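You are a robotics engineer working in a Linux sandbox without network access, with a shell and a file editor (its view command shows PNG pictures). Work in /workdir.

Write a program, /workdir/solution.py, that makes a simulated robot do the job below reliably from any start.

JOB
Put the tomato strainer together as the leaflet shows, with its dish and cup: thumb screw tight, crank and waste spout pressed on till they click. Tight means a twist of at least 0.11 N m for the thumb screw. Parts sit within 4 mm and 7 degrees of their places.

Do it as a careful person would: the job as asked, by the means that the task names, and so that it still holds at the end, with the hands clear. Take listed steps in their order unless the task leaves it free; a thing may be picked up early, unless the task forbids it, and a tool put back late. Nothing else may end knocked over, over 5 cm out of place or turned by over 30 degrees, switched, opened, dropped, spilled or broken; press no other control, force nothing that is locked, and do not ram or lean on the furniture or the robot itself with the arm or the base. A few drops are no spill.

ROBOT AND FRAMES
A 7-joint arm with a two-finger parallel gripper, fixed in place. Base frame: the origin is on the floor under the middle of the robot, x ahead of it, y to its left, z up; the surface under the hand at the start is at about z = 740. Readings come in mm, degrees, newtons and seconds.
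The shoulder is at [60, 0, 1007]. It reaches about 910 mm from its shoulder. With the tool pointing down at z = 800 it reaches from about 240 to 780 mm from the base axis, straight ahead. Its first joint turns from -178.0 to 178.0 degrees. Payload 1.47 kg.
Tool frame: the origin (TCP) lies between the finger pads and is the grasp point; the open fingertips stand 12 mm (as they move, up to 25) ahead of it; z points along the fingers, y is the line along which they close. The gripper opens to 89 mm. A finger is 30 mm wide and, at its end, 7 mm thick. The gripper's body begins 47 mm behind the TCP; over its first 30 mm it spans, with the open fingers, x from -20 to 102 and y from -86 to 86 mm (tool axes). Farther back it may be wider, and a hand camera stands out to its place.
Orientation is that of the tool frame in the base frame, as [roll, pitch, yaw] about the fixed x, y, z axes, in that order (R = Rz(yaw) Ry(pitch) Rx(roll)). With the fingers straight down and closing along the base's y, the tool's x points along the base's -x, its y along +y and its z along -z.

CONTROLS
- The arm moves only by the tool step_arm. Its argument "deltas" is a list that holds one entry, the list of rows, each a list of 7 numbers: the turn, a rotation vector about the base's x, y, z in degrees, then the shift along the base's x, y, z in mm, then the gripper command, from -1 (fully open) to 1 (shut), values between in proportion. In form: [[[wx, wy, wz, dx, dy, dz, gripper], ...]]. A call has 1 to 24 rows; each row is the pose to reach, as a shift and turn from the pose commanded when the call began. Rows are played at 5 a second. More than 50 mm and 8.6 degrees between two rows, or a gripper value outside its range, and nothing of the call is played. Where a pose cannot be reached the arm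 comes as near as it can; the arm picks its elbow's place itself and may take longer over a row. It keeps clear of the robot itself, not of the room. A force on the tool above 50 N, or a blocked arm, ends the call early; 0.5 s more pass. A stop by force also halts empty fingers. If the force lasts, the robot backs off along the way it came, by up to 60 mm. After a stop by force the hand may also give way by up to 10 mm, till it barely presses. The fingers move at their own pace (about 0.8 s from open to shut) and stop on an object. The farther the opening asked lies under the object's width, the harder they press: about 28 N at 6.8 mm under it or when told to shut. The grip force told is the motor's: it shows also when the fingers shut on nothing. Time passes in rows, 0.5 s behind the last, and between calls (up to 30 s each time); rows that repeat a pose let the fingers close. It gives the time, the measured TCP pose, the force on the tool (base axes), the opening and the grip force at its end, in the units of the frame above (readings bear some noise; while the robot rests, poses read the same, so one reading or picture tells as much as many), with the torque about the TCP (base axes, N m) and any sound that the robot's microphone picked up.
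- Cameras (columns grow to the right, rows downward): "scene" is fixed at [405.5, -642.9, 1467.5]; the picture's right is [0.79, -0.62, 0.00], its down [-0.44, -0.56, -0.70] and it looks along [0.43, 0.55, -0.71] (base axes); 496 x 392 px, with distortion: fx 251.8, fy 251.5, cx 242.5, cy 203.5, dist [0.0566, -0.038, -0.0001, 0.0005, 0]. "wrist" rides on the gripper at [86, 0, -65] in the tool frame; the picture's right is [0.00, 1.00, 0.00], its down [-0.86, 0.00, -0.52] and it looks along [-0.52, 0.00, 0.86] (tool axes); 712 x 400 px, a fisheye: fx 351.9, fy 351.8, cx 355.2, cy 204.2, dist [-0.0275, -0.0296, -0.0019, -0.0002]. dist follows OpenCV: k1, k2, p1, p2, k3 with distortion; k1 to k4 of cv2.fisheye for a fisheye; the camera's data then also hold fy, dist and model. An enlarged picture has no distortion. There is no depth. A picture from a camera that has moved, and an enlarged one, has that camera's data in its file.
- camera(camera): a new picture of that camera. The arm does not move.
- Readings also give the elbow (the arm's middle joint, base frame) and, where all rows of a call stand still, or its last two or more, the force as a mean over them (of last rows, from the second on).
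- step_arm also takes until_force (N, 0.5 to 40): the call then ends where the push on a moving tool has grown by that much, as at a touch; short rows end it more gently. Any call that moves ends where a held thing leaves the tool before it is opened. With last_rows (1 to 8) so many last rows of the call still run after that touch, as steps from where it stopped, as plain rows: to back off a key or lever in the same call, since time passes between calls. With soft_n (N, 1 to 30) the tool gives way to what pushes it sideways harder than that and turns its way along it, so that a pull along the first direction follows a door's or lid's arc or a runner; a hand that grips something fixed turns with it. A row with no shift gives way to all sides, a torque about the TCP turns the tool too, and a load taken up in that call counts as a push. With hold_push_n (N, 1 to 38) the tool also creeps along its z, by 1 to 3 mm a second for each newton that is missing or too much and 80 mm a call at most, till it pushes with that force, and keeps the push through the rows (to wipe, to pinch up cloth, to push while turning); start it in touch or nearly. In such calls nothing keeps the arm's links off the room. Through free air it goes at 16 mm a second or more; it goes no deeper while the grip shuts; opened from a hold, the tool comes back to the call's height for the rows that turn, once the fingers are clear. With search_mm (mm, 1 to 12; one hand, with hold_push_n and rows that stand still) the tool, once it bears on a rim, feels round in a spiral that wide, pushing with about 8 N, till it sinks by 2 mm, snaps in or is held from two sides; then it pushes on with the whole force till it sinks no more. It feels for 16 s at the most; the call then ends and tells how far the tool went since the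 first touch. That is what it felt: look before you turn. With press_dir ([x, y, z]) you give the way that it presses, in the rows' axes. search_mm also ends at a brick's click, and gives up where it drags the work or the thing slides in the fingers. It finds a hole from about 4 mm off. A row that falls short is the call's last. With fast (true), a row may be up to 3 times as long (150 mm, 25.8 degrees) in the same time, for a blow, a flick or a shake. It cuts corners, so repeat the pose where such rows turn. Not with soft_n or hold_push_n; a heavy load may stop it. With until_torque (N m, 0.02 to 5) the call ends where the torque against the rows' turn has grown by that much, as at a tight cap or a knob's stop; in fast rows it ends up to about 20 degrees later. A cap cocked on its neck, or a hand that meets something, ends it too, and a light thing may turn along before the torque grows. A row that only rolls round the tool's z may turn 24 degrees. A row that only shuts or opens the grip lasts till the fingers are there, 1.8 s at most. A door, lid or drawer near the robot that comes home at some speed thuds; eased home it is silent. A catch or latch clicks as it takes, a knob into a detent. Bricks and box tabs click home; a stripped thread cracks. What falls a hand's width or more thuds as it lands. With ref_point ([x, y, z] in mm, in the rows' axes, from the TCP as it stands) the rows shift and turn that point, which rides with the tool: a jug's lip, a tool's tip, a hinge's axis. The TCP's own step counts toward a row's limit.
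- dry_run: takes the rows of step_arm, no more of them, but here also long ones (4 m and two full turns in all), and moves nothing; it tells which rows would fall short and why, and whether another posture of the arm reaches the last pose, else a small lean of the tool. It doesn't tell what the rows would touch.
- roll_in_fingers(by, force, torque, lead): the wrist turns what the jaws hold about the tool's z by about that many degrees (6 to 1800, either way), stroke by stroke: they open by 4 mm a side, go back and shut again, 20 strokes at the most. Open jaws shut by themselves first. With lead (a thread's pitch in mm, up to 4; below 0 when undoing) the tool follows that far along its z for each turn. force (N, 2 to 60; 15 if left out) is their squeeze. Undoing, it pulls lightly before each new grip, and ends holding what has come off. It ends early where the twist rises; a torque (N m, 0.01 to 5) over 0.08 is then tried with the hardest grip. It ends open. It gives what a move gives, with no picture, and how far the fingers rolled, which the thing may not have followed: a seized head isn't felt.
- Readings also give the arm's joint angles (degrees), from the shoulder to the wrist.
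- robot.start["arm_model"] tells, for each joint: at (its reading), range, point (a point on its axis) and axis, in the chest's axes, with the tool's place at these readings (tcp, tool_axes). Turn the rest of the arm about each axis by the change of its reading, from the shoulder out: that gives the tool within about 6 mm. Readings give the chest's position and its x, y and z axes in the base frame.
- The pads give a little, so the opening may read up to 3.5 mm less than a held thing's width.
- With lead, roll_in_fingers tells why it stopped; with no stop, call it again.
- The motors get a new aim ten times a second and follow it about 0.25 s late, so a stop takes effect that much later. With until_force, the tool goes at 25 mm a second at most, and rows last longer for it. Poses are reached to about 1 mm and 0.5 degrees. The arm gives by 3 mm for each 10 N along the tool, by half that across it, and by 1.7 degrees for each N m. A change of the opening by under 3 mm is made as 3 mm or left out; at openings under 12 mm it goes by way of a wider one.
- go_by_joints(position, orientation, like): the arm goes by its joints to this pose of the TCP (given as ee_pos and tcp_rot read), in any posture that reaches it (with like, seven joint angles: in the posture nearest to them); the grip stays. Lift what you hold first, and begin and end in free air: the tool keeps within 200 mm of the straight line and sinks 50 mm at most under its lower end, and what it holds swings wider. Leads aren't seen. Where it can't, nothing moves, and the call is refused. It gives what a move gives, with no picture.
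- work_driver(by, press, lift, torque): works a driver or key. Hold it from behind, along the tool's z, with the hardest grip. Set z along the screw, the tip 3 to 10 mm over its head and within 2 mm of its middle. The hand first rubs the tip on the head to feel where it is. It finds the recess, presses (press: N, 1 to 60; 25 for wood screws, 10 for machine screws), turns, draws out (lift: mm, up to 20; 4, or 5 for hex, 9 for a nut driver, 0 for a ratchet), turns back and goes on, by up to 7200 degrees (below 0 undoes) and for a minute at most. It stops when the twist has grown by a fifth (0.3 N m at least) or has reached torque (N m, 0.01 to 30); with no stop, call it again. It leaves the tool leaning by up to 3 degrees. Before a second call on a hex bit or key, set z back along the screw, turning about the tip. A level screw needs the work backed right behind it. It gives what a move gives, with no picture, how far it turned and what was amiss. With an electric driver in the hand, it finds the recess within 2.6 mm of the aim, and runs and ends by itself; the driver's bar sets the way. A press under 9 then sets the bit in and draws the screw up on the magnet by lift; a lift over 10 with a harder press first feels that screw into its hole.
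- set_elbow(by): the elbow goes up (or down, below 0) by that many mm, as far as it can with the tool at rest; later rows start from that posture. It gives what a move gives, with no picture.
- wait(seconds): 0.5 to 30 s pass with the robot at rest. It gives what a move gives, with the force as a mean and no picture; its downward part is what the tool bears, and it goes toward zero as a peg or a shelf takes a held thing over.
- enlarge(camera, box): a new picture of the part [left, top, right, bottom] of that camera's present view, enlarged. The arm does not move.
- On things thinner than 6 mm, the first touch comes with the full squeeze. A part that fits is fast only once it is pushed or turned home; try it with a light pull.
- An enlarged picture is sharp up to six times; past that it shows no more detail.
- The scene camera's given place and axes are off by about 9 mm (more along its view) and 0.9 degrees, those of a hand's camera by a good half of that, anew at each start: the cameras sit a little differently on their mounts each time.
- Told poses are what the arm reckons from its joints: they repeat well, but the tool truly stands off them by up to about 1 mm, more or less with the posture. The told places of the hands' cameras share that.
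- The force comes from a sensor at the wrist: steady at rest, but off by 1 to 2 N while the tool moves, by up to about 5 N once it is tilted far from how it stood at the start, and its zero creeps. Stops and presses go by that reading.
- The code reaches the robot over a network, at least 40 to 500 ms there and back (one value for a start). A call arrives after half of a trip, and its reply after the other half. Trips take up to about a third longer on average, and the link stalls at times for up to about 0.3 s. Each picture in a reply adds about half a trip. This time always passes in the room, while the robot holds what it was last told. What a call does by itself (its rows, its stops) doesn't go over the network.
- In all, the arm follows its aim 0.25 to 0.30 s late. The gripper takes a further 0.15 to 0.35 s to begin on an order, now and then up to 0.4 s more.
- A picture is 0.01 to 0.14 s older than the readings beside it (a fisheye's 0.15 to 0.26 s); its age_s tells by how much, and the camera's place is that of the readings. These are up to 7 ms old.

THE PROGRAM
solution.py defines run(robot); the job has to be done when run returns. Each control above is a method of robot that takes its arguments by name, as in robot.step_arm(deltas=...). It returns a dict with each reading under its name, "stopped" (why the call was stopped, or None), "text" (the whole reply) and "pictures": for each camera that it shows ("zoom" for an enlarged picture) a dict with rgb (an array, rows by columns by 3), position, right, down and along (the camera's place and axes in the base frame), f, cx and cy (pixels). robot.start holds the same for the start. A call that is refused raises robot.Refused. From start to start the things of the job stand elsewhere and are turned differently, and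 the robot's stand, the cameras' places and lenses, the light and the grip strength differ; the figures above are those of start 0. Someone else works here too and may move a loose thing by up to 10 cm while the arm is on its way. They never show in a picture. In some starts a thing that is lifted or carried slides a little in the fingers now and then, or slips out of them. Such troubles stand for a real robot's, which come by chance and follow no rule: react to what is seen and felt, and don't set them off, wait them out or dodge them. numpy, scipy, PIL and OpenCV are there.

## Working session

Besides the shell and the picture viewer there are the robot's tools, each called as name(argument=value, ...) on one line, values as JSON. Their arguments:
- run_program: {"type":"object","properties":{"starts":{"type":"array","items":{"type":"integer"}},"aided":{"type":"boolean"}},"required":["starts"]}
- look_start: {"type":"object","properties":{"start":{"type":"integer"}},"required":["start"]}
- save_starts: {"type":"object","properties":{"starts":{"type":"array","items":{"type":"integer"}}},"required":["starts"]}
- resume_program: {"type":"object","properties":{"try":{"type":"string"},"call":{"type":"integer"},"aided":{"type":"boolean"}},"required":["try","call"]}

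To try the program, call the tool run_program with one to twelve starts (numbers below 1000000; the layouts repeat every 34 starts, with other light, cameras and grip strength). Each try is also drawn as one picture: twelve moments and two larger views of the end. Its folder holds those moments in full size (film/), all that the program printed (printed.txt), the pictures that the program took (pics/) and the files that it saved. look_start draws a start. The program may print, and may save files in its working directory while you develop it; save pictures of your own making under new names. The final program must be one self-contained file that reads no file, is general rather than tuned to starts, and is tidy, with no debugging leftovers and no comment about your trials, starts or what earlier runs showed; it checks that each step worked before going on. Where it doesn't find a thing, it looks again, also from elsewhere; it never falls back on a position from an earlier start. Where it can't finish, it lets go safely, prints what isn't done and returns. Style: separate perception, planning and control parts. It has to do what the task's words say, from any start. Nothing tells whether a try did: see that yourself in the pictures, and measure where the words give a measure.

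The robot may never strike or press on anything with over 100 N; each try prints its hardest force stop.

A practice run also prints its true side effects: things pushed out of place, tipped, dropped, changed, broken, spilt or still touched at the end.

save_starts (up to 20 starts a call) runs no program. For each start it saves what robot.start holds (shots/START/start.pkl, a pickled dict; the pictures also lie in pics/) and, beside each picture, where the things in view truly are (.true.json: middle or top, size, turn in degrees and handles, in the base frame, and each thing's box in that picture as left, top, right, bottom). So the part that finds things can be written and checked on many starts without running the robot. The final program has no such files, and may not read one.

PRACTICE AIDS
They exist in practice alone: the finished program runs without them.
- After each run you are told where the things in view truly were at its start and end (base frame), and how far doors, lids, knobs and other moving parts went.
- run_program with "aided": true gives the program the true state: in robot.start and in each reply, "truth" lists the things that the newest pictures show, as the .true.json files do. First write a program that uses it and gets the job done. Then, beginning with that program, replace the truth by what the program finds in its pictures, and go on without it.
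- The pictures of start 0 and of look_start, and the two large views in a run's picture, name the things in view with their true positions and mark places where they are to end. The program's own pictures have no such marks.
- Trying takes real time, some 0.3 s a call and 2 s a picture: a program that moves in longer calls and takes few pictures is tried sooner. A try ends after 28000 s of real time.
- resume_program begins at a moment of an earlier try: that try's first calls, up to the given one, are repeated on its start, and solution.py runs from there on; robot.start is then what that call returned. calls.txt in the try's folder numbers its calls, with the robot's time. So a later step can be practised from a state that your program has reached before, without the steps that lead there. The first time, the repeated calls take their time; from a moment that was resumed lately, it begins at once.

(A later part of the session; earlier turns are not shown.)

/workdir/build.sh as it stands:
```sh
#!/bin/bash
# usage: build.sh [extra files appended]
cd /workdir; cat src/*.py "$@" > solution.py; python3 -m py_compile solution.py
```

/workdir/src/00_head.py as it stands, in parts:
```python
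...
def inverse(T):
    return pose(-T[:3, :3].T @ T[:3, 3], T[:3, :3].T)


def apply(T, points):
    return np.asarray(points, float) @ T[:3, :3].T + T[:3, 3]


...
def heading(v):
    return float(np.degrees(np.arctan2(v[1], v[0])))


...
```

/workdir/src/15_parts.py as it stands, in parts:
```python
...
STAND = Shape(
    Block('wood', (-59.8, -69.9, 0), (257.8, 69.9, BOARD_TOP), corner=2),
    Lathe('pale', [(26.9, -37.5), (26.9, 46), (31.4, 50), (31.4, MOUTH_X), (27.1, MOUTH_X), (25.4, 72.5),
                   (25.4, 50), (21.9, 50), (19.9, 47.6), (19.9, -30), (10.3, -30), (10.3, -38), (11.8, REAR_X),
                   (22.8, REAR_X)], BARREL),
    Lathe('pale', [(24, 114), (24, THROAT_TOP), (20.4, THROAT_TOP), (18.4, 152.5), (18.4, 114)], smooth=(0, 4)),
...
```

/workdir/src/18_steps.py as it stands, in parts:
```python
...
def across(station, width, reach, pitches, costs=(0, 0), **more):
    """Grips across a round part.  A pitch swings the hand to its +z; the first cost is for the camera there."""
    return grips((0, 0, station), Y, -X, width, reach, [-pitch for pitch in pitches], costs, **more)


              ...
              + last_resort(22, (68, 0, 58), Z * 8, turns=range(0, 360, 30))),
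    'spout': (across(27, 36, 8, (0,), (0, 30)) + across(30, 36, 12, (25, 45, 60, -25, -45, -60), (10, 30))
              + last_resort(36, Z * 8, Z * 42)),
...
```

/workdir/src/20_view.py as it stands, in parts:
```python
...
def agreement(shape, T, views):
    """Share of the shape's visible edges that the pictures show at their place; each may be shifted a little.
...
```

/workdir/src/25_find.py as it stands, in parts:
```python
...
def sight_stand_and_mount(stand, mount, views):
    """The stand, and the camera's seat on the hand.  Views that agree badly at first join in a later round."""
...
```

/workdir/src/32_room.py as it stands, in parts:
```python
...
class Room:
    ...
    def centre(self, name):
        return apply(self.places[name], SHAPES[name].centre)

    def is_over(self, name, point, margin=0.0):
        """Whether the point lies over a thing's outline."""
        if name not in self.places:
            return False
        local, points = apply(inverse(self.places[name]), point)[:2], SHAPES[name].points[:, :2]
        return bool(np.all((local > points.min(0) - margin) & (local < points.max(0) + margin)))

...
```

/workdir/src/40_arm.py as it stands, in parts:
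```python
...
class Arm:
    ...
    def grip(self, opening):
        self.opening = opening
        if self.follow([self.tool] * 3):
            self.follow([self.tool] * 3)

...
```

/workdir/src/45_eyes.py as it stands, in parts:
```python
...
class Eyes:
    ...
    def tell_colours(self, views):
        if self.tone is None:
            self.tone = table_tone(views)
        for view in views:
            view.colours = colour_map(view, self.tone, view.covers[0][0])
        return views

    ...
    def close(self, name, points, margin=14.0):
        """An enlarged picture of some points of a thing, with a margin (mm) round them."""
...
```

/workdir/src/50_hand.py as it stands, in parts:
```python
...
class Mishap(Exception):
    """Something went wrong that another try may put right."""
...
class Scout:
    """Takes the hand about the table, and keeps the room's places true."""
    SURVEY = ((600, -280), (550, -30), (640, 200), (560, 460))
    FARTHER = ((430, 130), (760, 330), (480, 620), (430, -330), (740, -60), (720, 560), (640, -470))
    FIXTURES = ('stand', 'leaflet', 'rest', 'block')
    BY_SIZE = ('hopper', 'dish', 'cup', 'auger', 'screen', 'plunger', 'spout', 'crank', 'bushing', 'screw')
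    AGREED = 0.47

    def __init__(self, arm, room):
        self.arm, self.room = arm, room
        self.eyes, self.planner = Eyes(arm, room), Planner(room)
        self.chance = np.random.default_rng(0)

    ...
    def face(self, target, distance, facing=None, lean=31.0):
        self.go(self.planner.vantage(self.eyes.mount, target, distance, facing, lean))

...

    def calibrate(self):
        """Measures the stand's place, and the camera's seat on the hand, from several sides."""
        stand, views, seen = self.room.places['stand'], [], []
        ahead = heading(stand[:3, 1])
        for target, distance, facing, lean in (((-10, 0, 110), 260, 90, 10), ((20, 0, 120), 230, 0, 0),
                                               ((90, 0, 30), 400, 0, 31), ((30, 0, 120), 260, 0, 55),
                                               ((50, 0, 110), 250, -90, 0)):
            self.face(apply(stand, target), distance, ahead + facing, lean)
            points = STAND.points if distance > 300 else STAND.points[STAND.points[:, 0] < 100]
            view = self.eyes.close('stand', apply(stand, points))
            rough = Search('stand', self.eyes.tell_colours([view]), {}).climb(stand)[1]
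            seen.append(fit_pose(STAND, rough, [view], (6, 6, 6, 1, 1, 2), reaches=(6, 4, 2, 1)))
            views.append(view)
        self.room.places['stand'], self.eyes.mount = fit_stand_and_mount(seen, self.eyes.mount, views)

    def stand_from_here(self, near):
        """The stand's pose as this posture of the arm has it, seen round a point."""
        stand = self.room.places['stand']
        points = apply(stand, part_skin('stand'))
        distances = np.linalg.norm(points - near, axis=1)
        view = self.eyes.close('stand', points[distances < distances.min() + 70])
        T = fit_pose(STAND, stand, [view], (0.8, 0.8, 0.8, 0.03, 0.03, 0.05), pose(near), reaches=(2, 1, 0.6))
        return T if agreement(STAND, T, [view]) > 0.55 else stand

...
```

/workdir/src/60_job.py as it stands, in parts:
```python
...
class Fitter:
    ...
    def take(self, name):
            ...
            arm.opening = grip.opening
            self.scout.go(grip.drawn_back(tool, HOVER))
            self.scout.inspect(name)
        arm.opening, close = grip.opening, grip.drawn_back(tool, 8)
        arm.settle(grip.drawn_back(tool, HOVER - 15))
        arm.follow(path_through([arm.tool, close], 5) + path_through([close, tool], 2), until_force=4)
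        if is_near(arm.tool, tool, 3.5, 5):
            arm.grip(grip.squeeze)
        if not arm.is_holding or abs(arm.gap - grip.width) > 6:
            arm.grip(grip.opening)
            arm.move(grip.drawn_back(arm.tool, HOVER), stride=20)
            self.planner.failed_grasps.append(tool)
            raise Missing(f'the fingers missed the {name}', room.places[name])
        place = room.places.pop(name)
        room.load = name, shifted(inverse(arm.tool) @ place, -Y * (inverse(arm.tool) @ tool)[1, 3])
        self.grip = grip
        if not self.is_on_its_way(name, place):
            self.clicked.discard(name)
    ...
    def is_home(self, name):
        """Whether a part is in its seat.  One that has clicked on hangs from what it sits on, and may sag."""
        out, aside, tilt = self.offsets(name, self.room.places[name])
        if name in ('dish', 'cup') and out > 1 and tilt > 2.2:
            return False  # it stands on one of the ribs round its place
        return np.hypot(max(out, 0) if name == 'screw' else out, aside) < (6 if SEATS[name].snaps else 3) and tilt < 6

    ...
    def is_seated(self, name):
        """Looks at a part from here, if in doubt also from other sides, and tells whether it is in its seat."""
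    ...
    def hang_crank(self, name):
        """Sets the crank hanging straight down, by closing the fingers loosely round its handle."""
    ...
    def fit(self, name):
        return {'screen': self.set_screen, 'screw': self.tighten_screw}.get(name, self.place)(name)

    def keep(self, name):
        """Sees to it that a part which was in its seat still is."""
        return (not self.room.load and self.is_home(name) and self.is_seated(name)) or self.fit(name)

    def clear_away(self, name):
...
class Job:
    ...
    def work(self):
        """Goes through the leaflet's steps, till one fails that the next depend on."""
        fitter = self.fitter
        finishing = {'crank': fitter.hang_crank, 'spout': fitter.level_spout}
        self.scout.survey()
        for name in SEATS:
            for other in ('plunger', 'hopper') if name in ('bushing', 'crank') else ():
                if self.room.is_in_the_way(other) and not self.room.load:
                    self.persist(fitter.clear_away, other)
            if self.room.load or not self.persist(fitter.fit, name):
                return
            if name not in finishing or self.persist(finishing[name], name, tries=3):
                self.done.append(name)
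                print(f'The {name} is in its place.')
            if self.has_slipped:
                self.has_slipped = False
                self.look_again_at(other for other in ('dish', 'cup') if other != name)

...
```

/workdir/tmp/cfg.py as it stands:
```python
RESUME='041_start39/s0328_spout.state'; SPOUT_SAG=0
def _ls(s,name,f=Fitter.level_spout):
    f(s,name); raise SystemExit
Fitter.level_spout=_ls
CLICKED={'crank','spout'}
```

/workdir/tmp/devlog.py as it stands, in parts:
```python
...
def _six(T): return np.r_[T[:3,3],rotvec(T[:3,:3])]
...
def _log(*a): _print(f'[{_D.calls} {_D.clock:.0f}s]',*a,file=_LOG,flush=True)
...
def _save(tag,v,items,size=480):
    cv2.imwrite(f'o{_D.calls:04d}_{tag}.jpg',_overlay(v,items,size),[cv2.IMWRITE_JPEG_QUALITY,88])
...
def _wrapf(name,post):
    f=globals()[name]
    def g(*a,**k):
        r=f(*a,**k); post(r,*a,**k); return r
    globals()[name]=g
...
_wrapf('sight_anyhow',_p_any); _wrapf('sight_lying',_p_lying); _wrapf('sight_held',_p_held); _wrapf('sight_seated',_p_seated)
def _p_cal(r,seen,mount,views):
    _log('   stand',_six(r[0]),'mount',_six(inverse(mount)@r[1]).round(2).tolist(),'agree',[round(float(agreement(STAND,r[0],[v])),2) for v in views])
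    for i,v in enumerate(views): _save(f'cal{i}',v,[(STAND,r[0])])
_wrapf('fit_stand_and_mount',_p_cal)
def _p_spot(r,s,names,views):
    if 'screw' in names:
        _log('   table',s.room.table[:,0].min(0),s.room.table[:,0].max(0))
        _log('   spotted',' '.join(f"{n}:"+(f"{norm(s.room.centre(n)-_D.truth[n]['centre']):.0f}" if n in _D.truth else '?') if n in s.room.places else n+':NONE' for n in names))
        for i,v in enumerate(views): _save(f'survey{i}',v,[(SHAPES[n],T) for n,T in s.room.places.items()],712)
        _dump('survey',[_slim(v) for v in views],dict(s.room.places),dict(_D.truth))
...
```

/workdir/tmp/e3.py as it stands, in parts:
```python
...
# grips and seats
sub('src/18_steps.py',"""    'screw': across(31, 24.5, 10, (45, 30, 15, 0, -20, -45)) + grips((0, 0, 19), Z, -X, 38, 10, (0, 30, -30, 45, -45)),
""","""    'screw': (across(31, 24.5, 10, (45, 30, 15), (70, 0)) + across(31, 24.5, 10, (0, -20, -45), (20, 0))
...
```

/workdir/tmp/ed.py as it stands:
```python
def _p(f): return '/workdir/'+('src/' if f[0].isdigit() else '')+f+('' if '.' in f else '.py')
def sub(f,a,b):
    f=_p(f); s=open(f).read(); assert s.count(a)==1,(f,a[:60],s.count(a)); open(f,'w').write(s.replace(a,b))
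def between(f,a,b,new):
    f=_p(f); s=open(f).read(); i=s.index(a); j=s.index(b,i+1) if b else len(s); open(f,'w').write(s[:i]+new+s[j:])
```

```bash
cd /workdir && cat > tmp/e1.py <<'EOF'
exec(open('/workdir/tmp/ed.py').read())
between('50_hand','    def calibrate(self):','    def stand_from_here','''    def calibrate(self):
        """Measures the stand's place, and the camera's seat on the hand, from several sides."""
        places, eyes = self.room.places, self.eyes
        for farther in (0, 30, 60):
            stand, views = places['stand'], []
            for target, distance, facing, lean in self.ROUND_STAND:
                self.face(apply(stand, target), distance + farther, heading(stand[:3, 1]) + facing, lean)
                points = STAND.points if distance > 300 else STAND.points[STAND.points[:, 0] < 100]
                views.append(eyes.close('stand', apply(stand, points)))
            quality, places['stand'], eyes.mount = sight_stand_and_mount(stand, eyes.mount, eyes.tell_colours(views))
            if quality > self.AGREED + 0.13:
                return
        raise Mishap('the pictures of the stand do not agree')

''')
sub('50_hand','''    FIXTURES = (''','''    # Views of the stand: a point of it, the distance, the facing and the lean.
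    ROUND_STAND = (((-10, 0, 110), 260, 90, 10), ((20, 0, 120), 230, 0, 0), ((90, 0, 30), 400, 0, 31),
                   ((30, 0, 120), 260, 0, 55), ((50, 0, 110), 250, -90, 0))
    FIXTURES = (''')
sub('18_steps',"across(27, 36, 8, (0,), (0, 30))","across(27, 36, 6, (0,), (0, 30))")
sub('60_job','''        if not arm.is_holding or abs(arm.gap - grip.width) > 6:
''','''        too_wide = 2.5 if room.is_over('rest', room.centre(name), 5) else 6  # the rest's horns are wider than the parts
        if not arm.is_holding or not -6 < arm.gap - grip.width < too_wide:
''')
sub('60_job','''        return (not self.room.load and self.is_home(name) and self.is_seated(name)) or self.fit(name)
''','''        is_there = (not self.room.load and self.is_home(name) and self.is_seated(name)) or self.fit(name)
        return is_there and (name != 'crank' or self.hang_crank(name))
''')
sub('60_job',"for other in ('dish', 'cup') if other != name)","for other in ('dish', 'cup', 'crank') if other != name)")
EOF
python3 tmp/e1.py && python3 - <<'EOF'
s=open('/workdir/tmp/devlog.py').read()
a=s.index('def _p_cal'); b=s.index('def _p_spot')
s=s[:a]+'''def _p_cal(r,stand,mount,views):
    _log('   stand',_six(r[1]),'mount',_six(inverse(mount)@r[2]).round(2).tolist(),'agree',[round(float(agreement(STAND,r[1],[v])),2) for v in views])
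    for i,v in enumerate(views): _save(f'cal{i}',v,[(STAND,r[1])])
_wrapf('sight_stand_and_mount',_p_cal)
'''+s[b:]
open('/workdir/tmp/devlog.py','w').write(s)
EOF
echo "STOP_AFTER='auger'" > tmp/cfg.py; ./build.sh tmp/cfg.py tmp/devlog.py; awk 'length>120' src/*
```

```text
(no output)
```

run_program(starts=[69], aided=true)

```text
start 69: the program ran to its end; ended at 169 s after 101 calls; force stops 0; side effects: none; picture: runs/045_start69/film.png
truly, at the start (base frame, mm): pulp dish middle [576.0, -296.0, 761.0], turned 93.0 degrees; skins cup middle [706.0, -236.0, 766.0], turned 78.0 degrees; strainer auger middle [468.0, 41.0, 787.0], turned -91.0 degrees; strainer screen middle [464.0, -172.0, 786.0], turned -91.0 degrees; shaft bushing middle [470.0, 199.0, 786.0], turned -91.0 degrees; strainer hopper middle [847.0, 288.0, 784.0], turned -150.0 degrees; strainer plunger middle [650.0, 327.0, 804.0], turned -28.0 degrees; thumb screw middle [530.0, 591.0, 752.0], turned 23.0 degrees; strainer crank middle [487.0, 285.0, 751.0], turned -175.0 degrees; waste spout middle [462.0, -297.0, 786.0], turned -117.0 degrees; peg block middle [500.0, 472.0, 752.0], turned -90.0 degrees
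truly, at the end (base frame, mm): pulp dish middle [669.0, 46.0, 775.0], turned 90.0 degrees; skins cup middle [671.0, -42.0, 780.0], turned 45.0 degrees; strainer auger middle [670.0, 129.0, 844.0], turned -175.0 degrees; strainer screen middle [464.0, -172.0, 786.0], turned -91.0 degrees; shaft bushing middle [470.0, 199.0, 786.0], turned 179.0 degrees; strainer hopper middle [847.0, 288.0, 784.0], turned -150.0 degrees; strainer plunger middle [650.0, 327.0, 804.0], turned -28.0 degrees; strainer crank middle [487.0, 285.0, 751.0], turned -175.0 degrees; waste spout middle [462.0, -297.0, 786.0], turned -97.0 degrees; drying rest middle [466.0, -55.0, 763.0], turned -91.0 degrees; tomato strainer leaflet middle [915.0, -279.0, 873.0], turned -81.0 degrees
```

```bash
cd /workdir && cut -c1-230 runs/045_start69/log.txt | grep -v SHORT | head -60
```

```text
[28 38s]    stand [670.  169.6 740.1  -0.1  -0.  -90. ] mount [5.95, -0.78, -17.54, 0.1, -0.32, 0.05] agree [0.86, 0.89, 0.9, 0.86, 0.91]
[28 38s]    table [ 410.8 -582.6] [1121.7  781.2]
[28 38s]    spotted leaflet:? rest:18 block:2 hopper:1 dish:1 cup:1 auger:1 screen:0 plunger:1 spout:1 crank:1 bushing:1 screw:1
[28 38s] STEP fit dish cpu 14
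[28 38s]   grasp dish cost 8 #20 [ 579. -340.  782.] lean 0>0 face 3
[33 55s]    lying dish q=0.97 moved [ 0.  -0.3  0.2] 1deg err [ 1.  -1.2  0.2] (true [576.0, -296.0, 761.0] 93.0/0)
[33 55s]   grasp dish cost 9 #20 [ 579. -340.  782.] lean 0>-112 face 3
[37 62s]   took dish gap 2.6 24.0
[39 64s]    held dish q=0.74 gap 2.6 change [-0.3 -0.   0.2 -0.   0.1 -0.2] err [ 0.1 -0.3  0.3] (true [576.0, -297.0, 791.0] 93.0/0)
[39 64s]    carry line [ 576. -297.] h30 > [ 601. -175.] h31 > [670.  46.] h59
[43 69s]    stand from here [-0.1  0.2 -0.4]
[46 71s]    held dish q=0.81 gap 2.6 change [ 0.4 -0.  -0.  -0.1 -0.6 -0.1] err [ 0.3 -0.4 -0.1] (true [670.0, 46.0, 820.0] 90.0/0)
[47 76s]    step_arm stopped in row 19: force  [] F [-0.1  0.   1.2] gap 2.6
[47 76s]   push dish True short by 0.8 [670.   3. 795.] lean 1>26 face -0 F [-0.1  0.   1.2] gap 2.6 j [-5. 38.  6. 93. -5. 49.  4.]
[51 80s]    seated dish q=0.92 offsets [-0.3  0.8  0.4] in stand [124.2  -0.9  13.7] err [ 0.2 -0.5 -0. ] (true [669.0, 46.0, 775.0] 90.0/0)
[51 80s] PRINT The dish is in its place.
[51 80s] STEP fit cup cpu 15
[51 80s]   grasp cup cost 6 #0 [ 707. -237.  791.] lean 0>0 face -28
[56 87s]    lying cup q=1.00 moved [-0.7  0.2  0. ] 0deg err [-0.2 -0.8  0. ] (true [706.0, -236.0, 766.0] 78.0/0)
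[56 87s]   grasp cup cost 6 #0 [ 706. -237.  791.] lean 0>-113 face -28
[60 96s]   took cup gap 54.5 27.1
[62 96s]    held cup q=0.94 gap 54.5 change [-0.2  0.1  0.2 -0.1 -0.1 -0. ] err [-0.7 -0.4 -0.5] (true [706.0, -236.0, 796.0] 78.0/0)
[62 96s]    carry line [ 705. -236.] h29 > [670. -42.] h64
[65 100s]    stand from here [-0.1  0.2 -0.2]
[68 103s]    held cup q=0.94 gap 54.5 change [ 0. -0. -0. -0.  0. -0.] err [0.3 0.3 0. ] (true [670.0, -42.0, 830.0] 46.0/0)
[69 108s]   push cup True short by -0.1 [670. -42. 805.] lean 0>-84 face -60 F [-0.6 -0.1  3. ] gap 54.5 j [ 1. 38. -6. 91.  5. 51. 54.]
[73 112s]    seated cup q=0.72 offsets [-2.1  1.7  1. ] in stand [210.1   0.2  11.9] err [-1.   1.1 -1.8] (true [671.0, -42.0, 780.0] 45.0/0)
[73 112s] PRINT The cup is in its place.
[73 112s] STEP fit auger cpu 17
[73 112s]   grasp auger cost 19 #0 [467. -16. 798.] lean 0>-136 face -91
[78 119s]    lying auger q=0.81 moved [-0.1  0.4  0.3] 6deg err [-0.5 -0.1 -0.7] (true [468.0, 41.0, 787.0] -91.0/90)
[78 119s]   grasp auger cost 22 #0 [467. -16. 799.] lean 0>89 face -91
[82 127s]   took auger gap 30.4 26.8
[84 128s]    held auger q=0.79 gap 30.4 change [-0.4  0.3 -0.1  1.6 -0.2 -0.2] err [-0.4  0.2 -0.2] (true [468.0, 41.0, 832.0] 91.0/90)
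[84 128s]    carry line [468.  41.] h73 > [529.   8.] h98 > [670. -32.] h131
[88 137s]    stand from here [-0. -0.  0.]
[91 140s]    held auger q=0.78 gap 30.4 change [-0.2  0.1 -0.3  0.6  1.2 -0. ] err [-0.2  0.5 -1. ] (true [671.0, -32.0, 845.0] 89.0/91)
[94 147s]    held auger q=0.79 gap 30.4 change [-0.2  0.1 -0.1  0.8  0.5 -0. ] err [-0.1 -0.2 -1. ] (true [670.0, -32.0, 846.0] 101.0/90)
[97 164s]   push auger True short by -0.4 [670.  71. 856.] lean 2>115 face -90 F [-0.4 -4.6 -0.7] gap 30.4 j [12. 35. -7. 87.  7. 59. 92.]
[101 168s]    seated auger q=0.71 offsets [-0.1  1.3  0.5] in stand [-72.1  -0.7 104.3] err [ 0.1 -0.6 -0.4] (true [670.0, 129.0, 844.0] -175.0/90)
[101 168s] PRINT The auger is in its place.
[101 168s] STEP fit screen cpu 33
[101 168s] stopped for dev
[101 168s] END cpu 33
```

```bash
cd /workdir && ./build.sh tmp/devlog.py && sed -i "s/'SHORT',//; s/,'SHORT'//; s/|SHORT//; s/SHORT|//" tmp/score.py && cat tmp/score.py
```

```text
# python3 tmp/score.py 044  -> one line per start from the dev logs
import glob,re,sys
for f in sorted(glob.glob(f'/workdir/runs/{sys.argv[1]}_start*/log.txt')):
    L=open(f).read().splitlines()
    tr=[l.split('PRINT ')[1][:70] for l in L if 'PRINT' in l and 'in its place' not in l]
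    lev=[l.split('levelled')[1].strip() for l in L if 'levelled' in l]
    ns=sum('seated spout' in l for l in L)
    pf=[re.search(r'push (\w+)',l).group(1) for l in L if re.search(r'push \w+ False',l)]
    odd=[l[:110] for l in L if 'SHORT' in l or 'SWING off' in l or 'REFUSED' in l or 'blocked' in l or 'above' in l or 'thud' in l or 'crack' in l or 'pop' in l]
    print(f.split('/')[-2],L[-1].split(']')[0],'failed pushes',pf,'lays',sum(' laying ' in l for l in L),'spout',ns,lev,tr)
    for o in odd[:4]: print('     ',o)
```

run_program(starts=[104,106,108,109,112,113,119,120,111,117,103,116], aided=true)

```text
start 104: the program ran to its end; ended at 839 s after 354 calls; force stops 0; side effects: none; picture: runs/046_start104/film.png
truly, at the start (base frame, mm): pulp dish middle [599.0, -318.0, 761.0], turned 87.0 degrees; skins cup middle [457.0, -328.0, 766.0], turned -38.0 degrees; strainer auger middle [475.0, 138.0, 787.0], turned -92.0 degrees; strainer screen middle [466.0, -75.0, 786.0], turned -92.0 degrees; shaft bushing middle [481.0, 296.0, 786.0], turned -92.0 degrees; strainer hopper middle [739.0, 200.0, 784.0], turned 38.0 degrees; strainer plunger middle [754.0, 434.0, 804.0], turned -58.0 degrees; thumb screw middle [687.0, 327.0, 752.0], turned -67.0 degrees; strainer crank middle [555.0, 432.0, 751.0], turned 179.0 degrees; waste spout middle [461.0, -200.0, 786.0], turned -119.0 degrees; drying rest middle [471.0, 42.0, 763.0], turned -92.0 degrees; peg block middle [450.0, 522.0, 752.0], turned -90.0 degrees
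truly, at the end (base frame, mm): pulp dish middle [620.0, 96.0, 775.0], turned 90.0 degrees; skins cup middle [621.0, 8.0, 780.0], turned -61.0 degrees; strainer screen middle [620.0, 113.0, 844.0], turned 10.0 degrees; shaft bushing middle [620.0, 261.0, 844.0], turned 2.0 degrees; strainer hopper middle [621.0, 220.0, 923.0], turned 10.0 degrees; strainer plunger middle [620.0, 219.0, 941.0], turned -111.0 degrees; thumb screw middle [620.0, 157.0, 888.0], turned -59.0 degrees; strainer crank middle [621.0, 308.0, 810.0], turned 179.0 degrees; waste spout middle [620.0, 45.0, 843.0], turned 28.0 degrees; drying rest middle [471.0, 42.0, 763.0], turned -92.0 degrees
Trouble with the crank: the crank is not where it was.
The strainer is put together.

start 106: the program ran to its end; ended at 900 s after 414 calls; force stops 0; side effects: none; picture: runs/046_start106/film.png
truly, at the start (base frame, mm): pulp dish middle [590.0, -169.0, 761.0], turned 41.0 degrees; skins cup middle [770.0, 188.0, 766.0], turned -144.0 degrees; strainer auger middle [453.0, 62.0, 787.0], turned -89.0 degrees; strainer screen middle [458.0, -152.0, 786.0], turned -89.0 degrees; shaft bushing middle [450.0, 220.0, 786.0], turned -89.0 degrees; strainer hopper middle [752.0, 476.0, 784.0], turned -121.0 degrees; strainer plunger middle [451.0, 639.0, 804.0], turned -140.0 degrees; thumb screw middle [583.0, 385.0, 752.0], turned 13.0 degrees; strainer crank middle [463.0, 337.0, 751.0], turned 166.0 degrees; waste spout middle [461.0, -277.0, 786.0], turned -115.0 degrees; peg block middle [450.0, 522.0, 752.0], turned -90.0 degrees
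truly, at the end (base frame, mm): pulp dish middle [620.0, 96.0, 775.0], turned 89.0 degrees; skins cup middle [620.0, 7.0, 780.0], turned 146.0 degrees; strainer screen middle [620.0, 113.0, 844.0], turned 171.0 degrees; shaft bushing middle [620.0, 261.0, 844.0], turned 180.0 degrees; strainer hopper middle [620.0, 220.0, 923.0], turned -119.0 degrees; strainer plunger middle [620.0, 220.0, 941.0], turned -176.0 degrees; thumb screw middle [620.0, 157.0, 888.0], turned -71.0 degrees; strainer crank middle [621.0, 308.0, 810.0], turned 177.0 degrees; waste spout middle [620.0, 45.0, 843.0], turned 124.0 degrees; drying rest middle [456.0, -34.0, 763.0], turned -89.0 degrees
Trouble with the dish: the fingers missed the dish.
Trouble with the bushing: the bushing slipped out of the fin
Trouble with the bushing: the crank keeps the hand from the 
The strainer is put together.

start 108: the program ran to its end; ended at 837 s after 346 calls; force stops 0; side effects: none; picture: runs/046_start108/film.png
truly, at the start (base frame, mm): pulp dish middle [575.0, -250.0, 761.0], turned -116.0 degrees; skins cup middle [597.0, -386.0, 766.0], turned 85.0 degrees; strainer auger middle [425.0, 5.0, 787.0], turned -87.0 degrees; strainer screen middle [435.0, -208.0, 786.0], turned -87.0 degrees; shaft bushing middle [418.0, 163.0, 786.0], turned -87.0 degrees; strainer hopper middle [720.0, 319.0, 784.0], turned 116.0 degrees; strainer plunger middle [459.0, 578.0, 804.0], turned 50.0 degrees; thumb screw middle [531.0, 188.0, 752.0], turned 20.0 degrees; strainer crank middle [561.0, 295.0, 751.0], turned 173.0 degrees; waste spout middle [441.0, -333.0, 786.0], turned -114.0 degrees; drying rest middle [430.0, -91.0, 763.0], turned -87.0 degrees
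truly, at the end (base frame, mm): pulp dish middle [620.0, -4.0, 775.0], turned -90.0 degrees; skins cup middle [620.0, -92.0, 780.0], turned 57.0 degrees; strainer screen middle [620.0, 13.0, 844.0], turned 171.0 degrees; shaft bushing middle [620.0, 161.0, 844.0], turned 116.0 degrees; strainer hopper middle [620.0, 120.0, 923.0], turned -167.0 degrees; strainer plunger middle [620.0, 119.0, 941.0], turned 18.0 degrees; thumb screw middle [620.0, 57.0, 888.0], turned -73.0 degrees; strainer crank middle [620.0, 208.0, 810.0], turned 0.0 degrees; waste spout middle [620.0, -55.0, 843.0], turned 146.0 degrees; drying rest middle [429.0, -91.0, 763.0], turned -87.0 degrees
The strainer is put together.

start 109: the program ran to its end; ended at 786 s after 366 calls; force stops 0; side effects: none; picture: runs/046_start109/film.png
truly, at the start (base frame, mm): pulp dish middle [647.0, -261.0, 761.0], turned -136.0 degrees; skins cup middle [527.0, -444.0, 766.0], turned 66.0 degrees; strainer auger middle [480.0, -1.0, 787.0], turned -89.0 degrees; strainer screen middle [483.0, -214.0, 786.0], turned -89.0 degrees; shaft bushing middle [478.0, 157.0, 786.0], turned -90.0 degrees; strainer hopper middle [764.0, 126.0, 784.0], turned 18.0 degrees; strainer plunger middle [666.0, 270.0, 804.0], turned -69.0 degrees; thumb screw middle [646.0, 412.0, 752.0], turned -148.0 degrees; strainer crank middle [489.0, 292.0, 751.0], turned 161.0 degrees; waste spout middle [484.0, -339.0, 786.0], turned -116.0 degrees; drying rest middle [481.0, -97.0, 763.0], turned -89.0 degrees
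truly, at the end (base frame, mm): pulp dish middle [670.0, -5.0, 775.0], turned -90.0 degrees; skins cup middle [671.0, -92.0, 780.0], turned 59.0 degrees; strainer screen middle [670.0, 13.0, 844.0], turned 26.0 degrees; shaft bushing middle [670.0, 161.0, 844.0], turned 2.0 degrees; strainer hopper middle [671.0, 120.0, 923.0], turned 50.0 degrees; strainer plunger middle [671.0, 119.0, 941.0], turned -111.0 degrees; thumb screw middle [670.0, 57.0, 888.0], turned -70.0 degrees; strainer crank middle [671.0, 208.0, 810.0], turned 177.0 degrees; waste spout middle [670.0, -55.0, 844.0], turned 13.0 degrees; drying rest middle [481.0, -97.0, 763.0], turned -89.0 degrees
The strainer is put together.

start 112: the program ran to its end; ended at 789 s after 333 calls; force stops 0; side effects: none; picture: runs/046_start112/film.png
truly, at the start (base frame, mm): pulp dish middle [485.0, -432.0, 761.0], turned 163.0 degrees; skins cup middle [507.0, -213.0, 766.0], turned 166.0 degrees; strainer auger middle [360.0, 25.0, 787.0], turned -88.0 degrees; strainer screen middle [367.0, -188.0, 786.0], turned -88.0 degrees; shaft bushing middle [354.0, 183.0, 786.0], turned -88.0 degrees; strainer hopper middle [694.0, 387.0, 784.0], turned -4.0 degrees; strainer plunger middle [569.0, 303.0, 804.0], turned 5.0 degrees; thumb screw middle [498.0, 562.0, 752.0], turned 89.0 degrees; strainer crank middle [393.0, 298.0, 751.0], turned -159.0 degrees; waste spout middle [371.0, -313.0, 786.0], turned -115.0 degrees; drying rest middle [363.0, -71.0, 763.0], turned -88.0 degrees
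truly, at the end (base frame, mm): pulp dish middle [571.0, -5.0, 775.0], turned 90.0 degrees; skins cup middle [571.0, -92.0, 780.0], turned 81.0 degrees; strainer screen middle [570.0, 13.0, 844.0], turned 158.0 degrees; strainer hopper middle [571.0, 120.0, 923.0], turned 65.0 degrees; strainer plunger middle [571.0, 120.0, 941.0], turned 34.0 degrees; thumb screw middle [570.0, 57.0, 888.0], turned -56.0 degrees; strainer crank middle [568.0, 208.0, 810.0], turned 0.0 degrees; waste spout middle [570.0, -55.0, 844.0], turned 104.0 degrees; drying rest middle [363.0, -71.0, 763.0], turned -88.0 degrees
The strainer is put together.

start 113: the program ran to its end; ended at 799 s after 341 calls; force stops 0; side effects: none; picture: runs/046_start113/film.png
truly, at the start (base frame, mm): pulp dish middle [639.0, -362.0, 761.0], turned 97.0 degrees; skins cup middle [565.0, -114.0, 766.0], turned 10.0 degrees; strainer auger middle [476.0, -25.0, 787.0], turned -93.0 degrees; strainer screen middle [467.0, -239.0, 786.0], turned -93.0 degrees; shaft bushing middle [484.0, 132.0, 786.0], turned -93.0 degrees; strainer hopper middle [805.0, 356.0, 784.0], turned -56.0 degrees; strainer plunger middle [559.0, 488.0, 804.0], turned -126.0 degrees; thumb screw middle [842.0, 141.0, 752.0], turned 80.0 degrees; strainer crank middle [522.0, 237.0, 751.0], turned -174.0 degrees; waste spout middle [461.0, -364.0, 786.0], turned -119.0 degrees; drying rest middle [472.0, -121.0, 763.0], turned -93.0 degrees
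truly, at the end (base frame, mm): pulp dish middle [670.0, -4.0, 775.0], turned 90.0 degrees; skins cup middle [670.0, -92.0, 780.0], turned -29.0 degrees; strainer screen middle [670.0, 13.0, 844.0], turned 172.0 degrees; shaft bushing middle [670.0, 161.0, 844.0], turned 136.0 degrees; strainer hopper middle [670.0, 119.0, 923.0], turned -71.0 degrees; strainer plunger middle [670.0, 120.0, 941.0], turned -147.0 degrees; thumb screw middle [670.0, 57.0, 888.0], turned -95.0 degrees; strainer crank middle [670.0, 208.0, 810.0], turned 5.0 degrees; waste spout middle [670.0, -55.0, 843.0], turned 132.0 degrees; drying rest middle [472.0, -121.0, 763.0], turned -93.0 degrees
The strainer is put together.

start 119: the program ran to its end; ended at 964 s after 397 calls; force stops 0; side effects: none; picture: runs/046_start119/film.png
truly, at the start (base frame, mm): pulp dish middle [621.0, -132.0, 761.0], turned -9.0 degrees; skins cup middle [684.0, -322.0, 766.0], turned -80.0 degrees; strainer auger middle [493.0, 42.0, 787.0], turned -87.0 degrees; strainer screen middle [506.0, -171.0, 786.0], turned -86.0 degrees; shaft bushing middle [483.0, 200.0, 786.0], turned -87.0 degrees; strainer hopper middle [813.0, 412.0, 784.0], turned 72.0 degrees; strainer plunger middle [464.0, 424.0, 804.0], turned -141.0 degrees; thumb screw middle [644.0, 339.0, 752.0], turned 149.0 degrees; strainer crank middle [511.0, 313.0, 751.0], turned 172.0 degrees; waste spout middle [514.0, -296.0, 786.0], turned -113.0 degrees; drying rest middle [499.0, -54.0, 763.0], turned -86.0 degrees
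truly, at the end (base frame, mm): pulp dish middle [670.0, 97.0, 775.0], turned -90.0 degrees; skins cup middle [670.0, 7.0, 780.0], turned 7.0 degrees; strainer screen middle [670.0, 113.0, 844.0], turned 169.0 degrees; shaft bushing middle [670.0, 262.0, 844.0], turned 179.0 degrees; strainer hopper middle [670.0, 220.0, 923.0], turned 87.0 degrees; strainer plunger middle [670.0, 220.0, 941.0], turned -150.0 degrees; thumb screw middle [670.0, 157.0, 888.0], turned -87.0 degrees; strainer crank middle [671.0, 308.0, 810.0], turned 176.0 degrees; waste spout middle [671.0, 45.0, 843.0], turned 7.0 degrees; drying rest middle [500.0, -54.0, 763.0], turned -86.0 degrees
Trouble with the screen: the screen slipped out of the finge
The strainer is put together.

start 120: the program ran to its end; ended at 796 s after 347 calls; force stops 0; side effects: none; picture: runs/046_start120/film.png
truly, at the start (base frame, mm): pulp dish middle [556.0, -249.0, 761.0], turned 171.0 degrees; skins cup middle [568.0, -47.0, 766.0], turned 118.0 degrees; strainer auger middle [405.0, 88.0, 787.0], turned -98.0 degrees; strainer screen middle [377.0, -123.0, 786.0], turned -97.0 degrees; shaft bushing middle [425.0, 245.0, 786.0], turned -98.0 degrees; strainer hopper middle [637.0, 643.0, 784.0], turned 142.0 degrees; strainer plunger middle [740.0, 406.0, 804.0], turned -105.0 degrees; thumb screw middle [516.0, 366.0, 752.0], turned 0.0 degrees; strainer crank middle [509.0, 454.0, 751.0], turned -156.0 degrees; waste spout middle [361.0, -247.0, 786.0], turned -124.0 degrees; drying rest middle [392.0, -7.0, 763.0], turned -97.0 degrees
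truly, at the end (base frame, mm): pulp dish middle [570.0, 145.0, 775.0], turned 90.0 degrees; skins cup middle [570.0, 57.0, 780.0], turned -164.0 degrees; strainer screen middle [570.0, 163.0, 844.0], turned 166.0 degrees; shaft bushing middle [570.0, 311.0, 844.0], turned 3.0 degrees; strainer hopper middle [570.0, 270.0, 923.0], turned 43.0 degrees; strainer plunger middle [570.0, 271.0, 941.0], turned -114.0 degrees; thumb screw middle [570.0, 207.0, 888.0], turned -59.0 degrees; strainer crank middle [570.0, 358.0, 810.0], turned 10.0 degrees; waste spout middle [571.0, 95.0, 844.0], turned 120.0 degrees; drying rest middle [393.0, -7.0, 763.0], turned -97.0 degrees
Trouble with the dish: the fingers missed the dish.
The strainer is put together.

start 111: the program ran to its end; ended at 789 s after 367 calls; force stops 0; side effects: none; picture: runs/046_start111/film.png
truly, at the start (base frame, mm): pulp dish middle [570.0, -246.0, 761.0], turned -171.0 degrees; skins cup middle [566.0, -94.0, 766.0], turned 97.0 degrees; strainer auger middle [387.0, 48.0, 787.0], turned -94.0 degrees; strainer screen middle [371.0, -165.0, 786.0], turned -94.0 degrees; shaft bushing middle [399.0, 205.0, 786.0], turned -95.0 degrees; strainer hopper middle [673.0, 246.0, 784.0], turned 113.0 degrees; strainer plunger middle [525.0, 551.0, 804.0], turned -85.0 degrees; thumb screw middle [551.0, 451.0, 752.0], turned -69.0 degrees; strainer crank middle [508.0, 359.0, 751.0], turned 149.0 degrees; waste spout middle [362.0, -290.0, 786.0], turned -121.0 degrees; peg block middle [400.0, 522.0, 752.0], turned -90.0 degrees
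truly, at the end (base frame, mm): pulp dish middle [570.0, 96.0, 775.0], turned 90.0 degrees; skins cup middle [570.0, 8.0, 780.0], turned 144.0 degrees; strainer screen middle [570.0, 113.0, 844.0], turned 171.0 degrees; shaft bushing middle [570.0, 261.0, 844.0], turned 0.0 degrees; strainer hopper middle [570.0, 219.0, 923.0], turned 123.0 degrees; strainer plunger middle [570.0, 219.0, 941.0], turned -63.0 degrees; thumb screw middle [570.0, 157.0, 888.0], turned -39.0 degrees; strainer crank middle [569.0, 308.0, 810.0], turned 1.0 degrees; waste spout middle [570.0, 45.0, 843.0], turned 155.0 degrees; drying rest middle [381.0, -48.0, 763.0], turned -94.0 degrees
Trouble with the screw: the fingers missed the screw.
The strainer is put together.

start 117: the program ran to its end; ended at 767 s after 362 calls; force stops 0; side effects: none; picture: runs/046_start117/film.png
truly, at the start (base frame, mm): pulp dish middle [611.0, -227.0, 761.0], turned 132.0 degrees; skins cup middle [550.0, -97.0, 766.0], turned 114.0 degrees; strainer auger middle [409.0, 67.0, 787.0], turned -89.0 degrees; strainer screen middle [411.0, -147.0, 786.0], turned -89.0 degrees; shaft bushing middle [407.0, 225.0, 786.0], turned -89.0 degrees; strainer hopper middle [660.0, 361.0, 784.0], turned -2.0 degrees; strainer plunger middle [434.0, 576.0, 804.0], turned 121.0 degrees; thumb screw middle [495.0, 496.0, 752.0], turned 171.0 degrees; strainer crank middle [510.0, 336.0, 751.0], turned -173.0 degrees; waste spout middle [413.0, -272.0, 786.0], turned -116.0 degrees
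truly, at the end (base frame, mm): pulp dish middle [570.0, 96.0, 775.0], turned 90.0 degrees; skins cup middle [570.0, 7.0, 780.0], turned -168.0 degrees; strainer screen middle [570.0, 113.0, 844.0], turned 19.0 degrees; shaft bushing middle [570.0, 261.0, 844.0], turned 1.0 degrees; strainer hopper middle [570.0, 220.0, 923.0], turned -16.0 degrees; strainer plunger middle [571.0, 220.0, 941.0], turned 96.0 degrees; thumb screw middle [570.0, 157.0, 888.0], turned -73.0 degrees; strainer crank middle [571.0, 308.0, 810.0], turned 176.0 degrees; waste spout middle [571.0, 45.0, 844.0], turned 26.0 degrees; drying rest middle [410.0, -29.0, 763.0], turned -89.0 degrees
The strainer is put together.

start 103: the program ran to its end; ended at 812 s after 344 calls; force stops 0; side effects: none; picture: runs/046_start103/film.png
truly, at the start (base frame, mm): pulp dish middle [576.0, -297.0, 761.0], turned 93.0 degrees; skins cup middle [706.0, -237.0, 766.0], turned 78.0 degrees; strainer auger middle [468.0, 41.0, 787.0], turned -91.0 degrees; strainer screen middle [464.0, -172.0, 786.0], turned -91.0 degrees; shaft bushing middle [470.0, 199.0, 786.0], turned -91.0 degrees; strainer hopper middle [847.0, 288.0, 784.0], turned -150.0 degrees; strainer plunger middle [650.0, 327.0, 804.0], turned -28.0 degrees; thumb screw middle [530.0, 590.0, 752.0], turned 23.0 degrees; strainer crank middle [487.0, 284.0, 751.0], turned -175.0 degrees; waste spout middle [462.0, -297.0, 786.0], turned -117.0 degrees; peg block middle [500.0, 472.0, 752.0], turned -90.0 degrees
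truly, at the end (base frame, mm): pulp dish middle [670.0, 45.0, 775.0], turned 90.0 degrees; skins cup middle [670.0, -42.0, 780.0], turned 22.0 degrees; strainer screen middle [670.0, 63.0, 844.0], turned 10.0 degrees; shaft bushing middle [670.0, 211.0, 844.0], turned 2.0 degrees; strainer hopper middle [671.0, 170.0, 923.0], turned -136.0 degrees; strainer plunger middle [671.0, 170.0, 941.0], turned -66.0 degrees; thumb screw middle [670.0, 107.0, 888.0], turned -88.0 degrees; strainer crank middle [672.0, 258.0, 810.0], turned 179.0 degrees; waste spout middle [670.0, -5.0, 843.0], turned 57.0 degrees; drying rest middle [466.0, -55.0, 763.0], turned -91.0 degrees
The strainer is put together.

start 116: the program ran to its end; ended at 875 s after 342 calls; force stops 0; side effects: none; picture: runs/046_start116/film.png
truly, at the start (base frame, mm): pulp dish middle [644.0, -404.0, 761.0], turned -7.0 degrees; skins cup middle [584.0, -266.0, 766.0], turned 97.0 degrees; strainer auger middle [403.0, -101.0, 787.0], turned -93.0 degrees; strainer screen middle [393.0, -314.0, 786.0], turned -93.0 degrees; shaft bushing middle [411.0, 57.0, 786.0], turned -93.0 degrees; strainer hopper middle [681.0, 171.0, 784.0], turned 97.0 degrees; strainer plunger middle [708.0, 294.0, 804.0], turned -153.0 degrees; thumb screw middle [503.0, 205.0, 752.0], turned 72.0 degrees; strainer crank middle [400.0, 194.0, 751.0], turned -163.0 degrees; waste spout middle [387.0, -439.0, 786.0], turned -119.0 degrees; peg block middle [400.0, 372.0, 752.0], turned -90.0 degrees
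truly, at the end (base frame, mm): pulp dish middle [571.0, -54.0, 775.0], turned -90.0 degrees; skins cup middle [570.0, -142.0, 780.0], turned 54.0 degrees; strainer screen middle [570.0, -37.0, 844.0], turned 170.0 degrees; shaft bushing middle [570.0, 111.0, 844.0], turned 0.0 degrees; strainer hopper middle [570.0, 70.0, 923.0], turned 106.0 degrees; strainer plunger middle [569.0, 70.0, 941.0], turned -168.0 degrees; thumb screw middle [570.0, 7.0, 888.0], turned -71.0 degrees; strainer crank middle [569.0, 158.0, 810.0], turned 0.0 degrees; waste spout middle [570.0, -105.0, 844.0], turned 153.0 degrees; drying rest middle [399.0, -197.0, 763.0], turned -93.0 degrees
The strainer is put together.
```

```bash
cd /workdir && sed -i "s/'SHORT' in l or //" tmp/score.py && python3 tmp/score.py 046 | cut -c1-330; for s in 106 120 111; do echo == $s; grep -B4 -A4 "fingers missed" runs/046_start$s/log.txt | grep -v SHORT | cut -c1-200; done; for d in runs/046_start*; do grep -m1 " stand \[" $d/log.txt | cut -c1-170; done
```

```text
046_start103 [344 811s failed pushes [] lays 1 spout 2 ['True [ 0.7 -0.2 -2. ]'] ['The strainer is put together.']
046_start104 [354 838s failed pushes ['screen'] lays 0 spout 2 ['True [ 1.   0.8 -1.7]'] ['Trouble with the crank: the crank is not where it was.', 'The strainer is put together.']
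046_start106 [414 900s failed pushes [] lays 1 spout 2 ['True [ 0.8  0.4 -1.5]'] ['Trouble with the dish: the fingers missed the dish.', 'Trouble with the bushing: the bushing slipped out of the fingers.', 'Trouble with the bushing: the crank keeps the hand from the bushing.', 'The strainer is put together.']
      [211 519s]    step_arm stopped in row 7: the held thing left the tool; the commanded pose is now the measured 
046_start108 [346 836s failed pushes [] lays 1 spout 2 ['True [ 0.9  0.5 -2.3]'] ['The strainer is put together.']
046_start109 [366 786s failed pushes [] lays 2 spout 2 ['True [ 0.2  0.1 -1. ]'] ['The strainer is put together.']
046_start111 [367 789s failed pushes [] lays 1 spout 2 ['True [ 0.7  0.3 -1. ]'] ['Trouble with the screw: the fingers missed the screw.', 'The strainer is put together.']
046_start112 [333 789s failed pushes ['dish', 'plunger'] lays 0 spout 2 ['True [ 1.  -0.2 -1. ]'] ['The strainer is put together.']
046_start113 [341 799s failed pushes [] lays 1 spout 2 ['True [ 1.   0.1 -2.3]'] ['The strainer is put together.']
046_start116 [342 874s failed pushes [] lays 1 spout 2 ['True [ 0.8  0.1 -2.1]'] ['The strainer is put together.']
046_start117 [362 767s failed pushes [] lays 2 spout 2 ['True [ 1.   0.4 -1.3]'] ['The strainer is put together.']
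046_start119 [397 963s failed pushes [] lays 1 spout 2 ['True [ 0.8  0.8 -1.3]'] ['Trouble with the screen: the screen slipped out of the fingers.', 'The strainer is put together.']
046_start120 [347 795s failed pushes [] lays 0 spout 2 ['True [ 0.8  0.2 -1.2]'] ['Trouble with the dish: the fingers missed the dish.', 'The strainer is put together.']
== 106
[29 42s]   grasp dish cost 10 #20 [ 558. -198.  782.] lean 0>0 face -49
[34 60s]    lying dish q=0.97 moved [-1.   0.5 -0.4] 0deg err [-0.2 -0.1 -0.4] (true [590.0, -169.0, 761.0] 41.0/0)
[34 60s]   grasp dish cost 11 #20 [ 557. -197.  781.] lean 0>163 face -49
[36 63s]    step_arm stopped in row 6: force n [] F [-0.1 -0.2  0.3] gap 23.6
[38 66s] PRINT Trouble with the dish: the fingers missed the dish.
[38 66s]  search dish [ 589.7 -169.   739.6] 0
[53 87s]    lying dish q=0.97 moved [ 0.3 -1.5 -0.6] 1deg err [ 0.6  0.4 -0.5] (true [587.0, -224.0, 761.0] 41.0/0)
[53 87s]    lying dish q=0.97 moved [-0.2  0.7 -0.6] 0deg err [ 0.6  0.4 -0.5] (true [587.0, -224.0, 761.0] 41.0/0)
[53 87s]    lying dish q=0.58 moved [-0.9 -1.3  0.4] 1deg err [-2.5 -0.2  0.5] (true [587.0, -224.0, 761.0] 41.0/0)
== 120
[27 43s] STEP fit dish cpu 17
[27 43s]   grasp dish cost 8 #1 [ 566. -197.  782.] lean 0>0 face -10
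[32 63s]    lying dish q=0.98 moved [-0.9 -0.3 -0.5] 1deg err [ 0.7  0.4 -0.4] (true [556.0, -249.0, 761.0] 171.0/0)
[32 63s]   grasp dish cost 9 #1 [ 565. -197.  782.] lean 1>131 face -9
[37 73s] PRINT Trouble with the dish: the fingers missed the dish.
[37 73s]  search dish [ 556.6 -248.5  739.5] 0
[52 96s]    lying dish q=0.98 moved [ 0.3 -0.7 -0.5] 0deg err [-0.2  0.1 -0.4] (true [576.0, -182.0, 761.0] 169.0/0)
[52 96s]    lying dish q=0.98 moved [ 0.2  0.3 -0.5] 0deg err [-0.2  0.1 -0.4] (true [576.0, -182.0, 761.0] 169.0/0)
[52 96s]    lying dish q=0.59 moved [ 0.3 -2.2  0.7] 1deg err [-2.6 -2.1  0.7] (true [576.0, -182.0, 761.0] 169.0/0)
== 111
[124 218s] STEP fit screw cpu 35
[124 218s]   grasp screw cost 56 #17 [548. 463. 767.] lean 0>62 face -73
[130 229s]    lying screw q=0.82 moved [ 0.1 -0.1  0.3] 3deg err [0.1 0.3 0.5] (true [551.0, 451.0, 752.0] -69.0/90)
[130 229s]   grasp screw cost 59 #17 [547. 463. 767.] lean 0>110 face -70
[135 240s] PRINT Trouble with the screw: the fingers missed the screw.
[135 240s]  search screw [557.7 433.5 752.5] 0
[155 265s]    lying screw q=0.79 moved [-0.4 -0.2  0.5] 2deg err [ 0.1  0.5 -0.3] (true [592.0, 374.0, 753.0] 23.0/90)
[155 265s]    lying screw q=0.79 moved [0.9 0.1 0.5] 2deg err [ 0.   0.5 -0.3] (true [592.0, 374.0, 753.0] 23.0/90)
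[155 265s]    lying screw q=0.20 moved [0.2 1.5 0.8] 0deg err [-4.4 11.   6.8] (true [592.0, 374.0, 753.0] 23.0/90)
[29 45s]    stand [670.  170.1 739.8  -0.   -0.  -89.9] mount [2.49, -0.18, 7.19, 0.21, 0.27, -0.21] agree [0.83, 0.85, 0.91, 0.86, 0.92]
[28 46s]    stand [619.6 219.9 739.8  -0.1  -0.  -90.1] mount [0.13, -2.39, -8.93, 0.04, -0.1, -0.1] agree [0.84, 0.78, 0.93, 0.81, 0.95]
[29 42s]    stand [620.1 219.5 740.1  -0.   -0.  -90. ] mount [-0.45, -6.19, -12.92, -0.24, 0.46, -0.17] agree [0.84, 0.88, 0.92, 0.84, 0.94]
[27 48s]    stand [619.4 119.8 740.   -0.1   0.1 -90. ] mount [-1.08, -1.99, -1.92, -0.23, -0.0, -0.26] agree [0.74, 0.88, 0.87, 0.83, 0.96]
[27 38s]    stand [669.8 120.1 740.4  -0.   -0.  -90.1] mount [-5.21, 0.45, -3.96, -0.03, 0.29, 0.37] agree [0.8, 0.86, 0.88, 0.75, 0.93]
[28 41s]    stand [570.1 219.8 740.1   0.   -0.  -90. ] mount [-4.35, 4.82, 7.23, -0.53, -0.12, -0.11] agree [0.86, 0.85, 0.81, 0.8, 0.86]
[27 44s]    stand [570.7 120.1 740.1   0.1  -0.  -90. ] mount [7.6, -5.52, 9.05, 0.57, -0.02, 0.04] agree [0.81, 0.83, 0.92, 0.87, 0.94]
[27 44s]    stand [669.6 120.1 739.8  -0.1   0.1 -90. ] mount [-0.48, -3.0, 5.46, 0.11, 0.12, 0.18] agree [0.85, 0.89, 0.9, 0.83, 0.95]
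[27 48s]    stand [569.7  69.3 740.   -0.1   0.  -90.1] mount [-1.94, -1.3, -1.87, -0.46, 0.08, 0.67] agree [0.87, 0.87, 0.93, 0.78, 0.95]
[29 41s]    stand [571.1 220.  740.1   0.1  -0.  -90. ] mount [-3.5, -1.29, -11.56, -0.34, 0.21, -0.06] agree [0.87, 0.87, 0.93, 0.87, 0.95]
[27 49s]    stand [670.4 220.6 740.    0.1  -0.1 -90. ] mount [3.68, 0.64, -10.54, -0.13, -0.2, 0.02] agree [0.86, 0.89, 0.93, 0.86, 0.95]
[27 43s]    stand [570.2 270.  740.3   0.1   0.  -89.9] mount [0.15, -0.52, -3.03, -0.09, -0.17, -0.23] agree [0.88, 0.87, 0.92, 0.81, 0.95]
```

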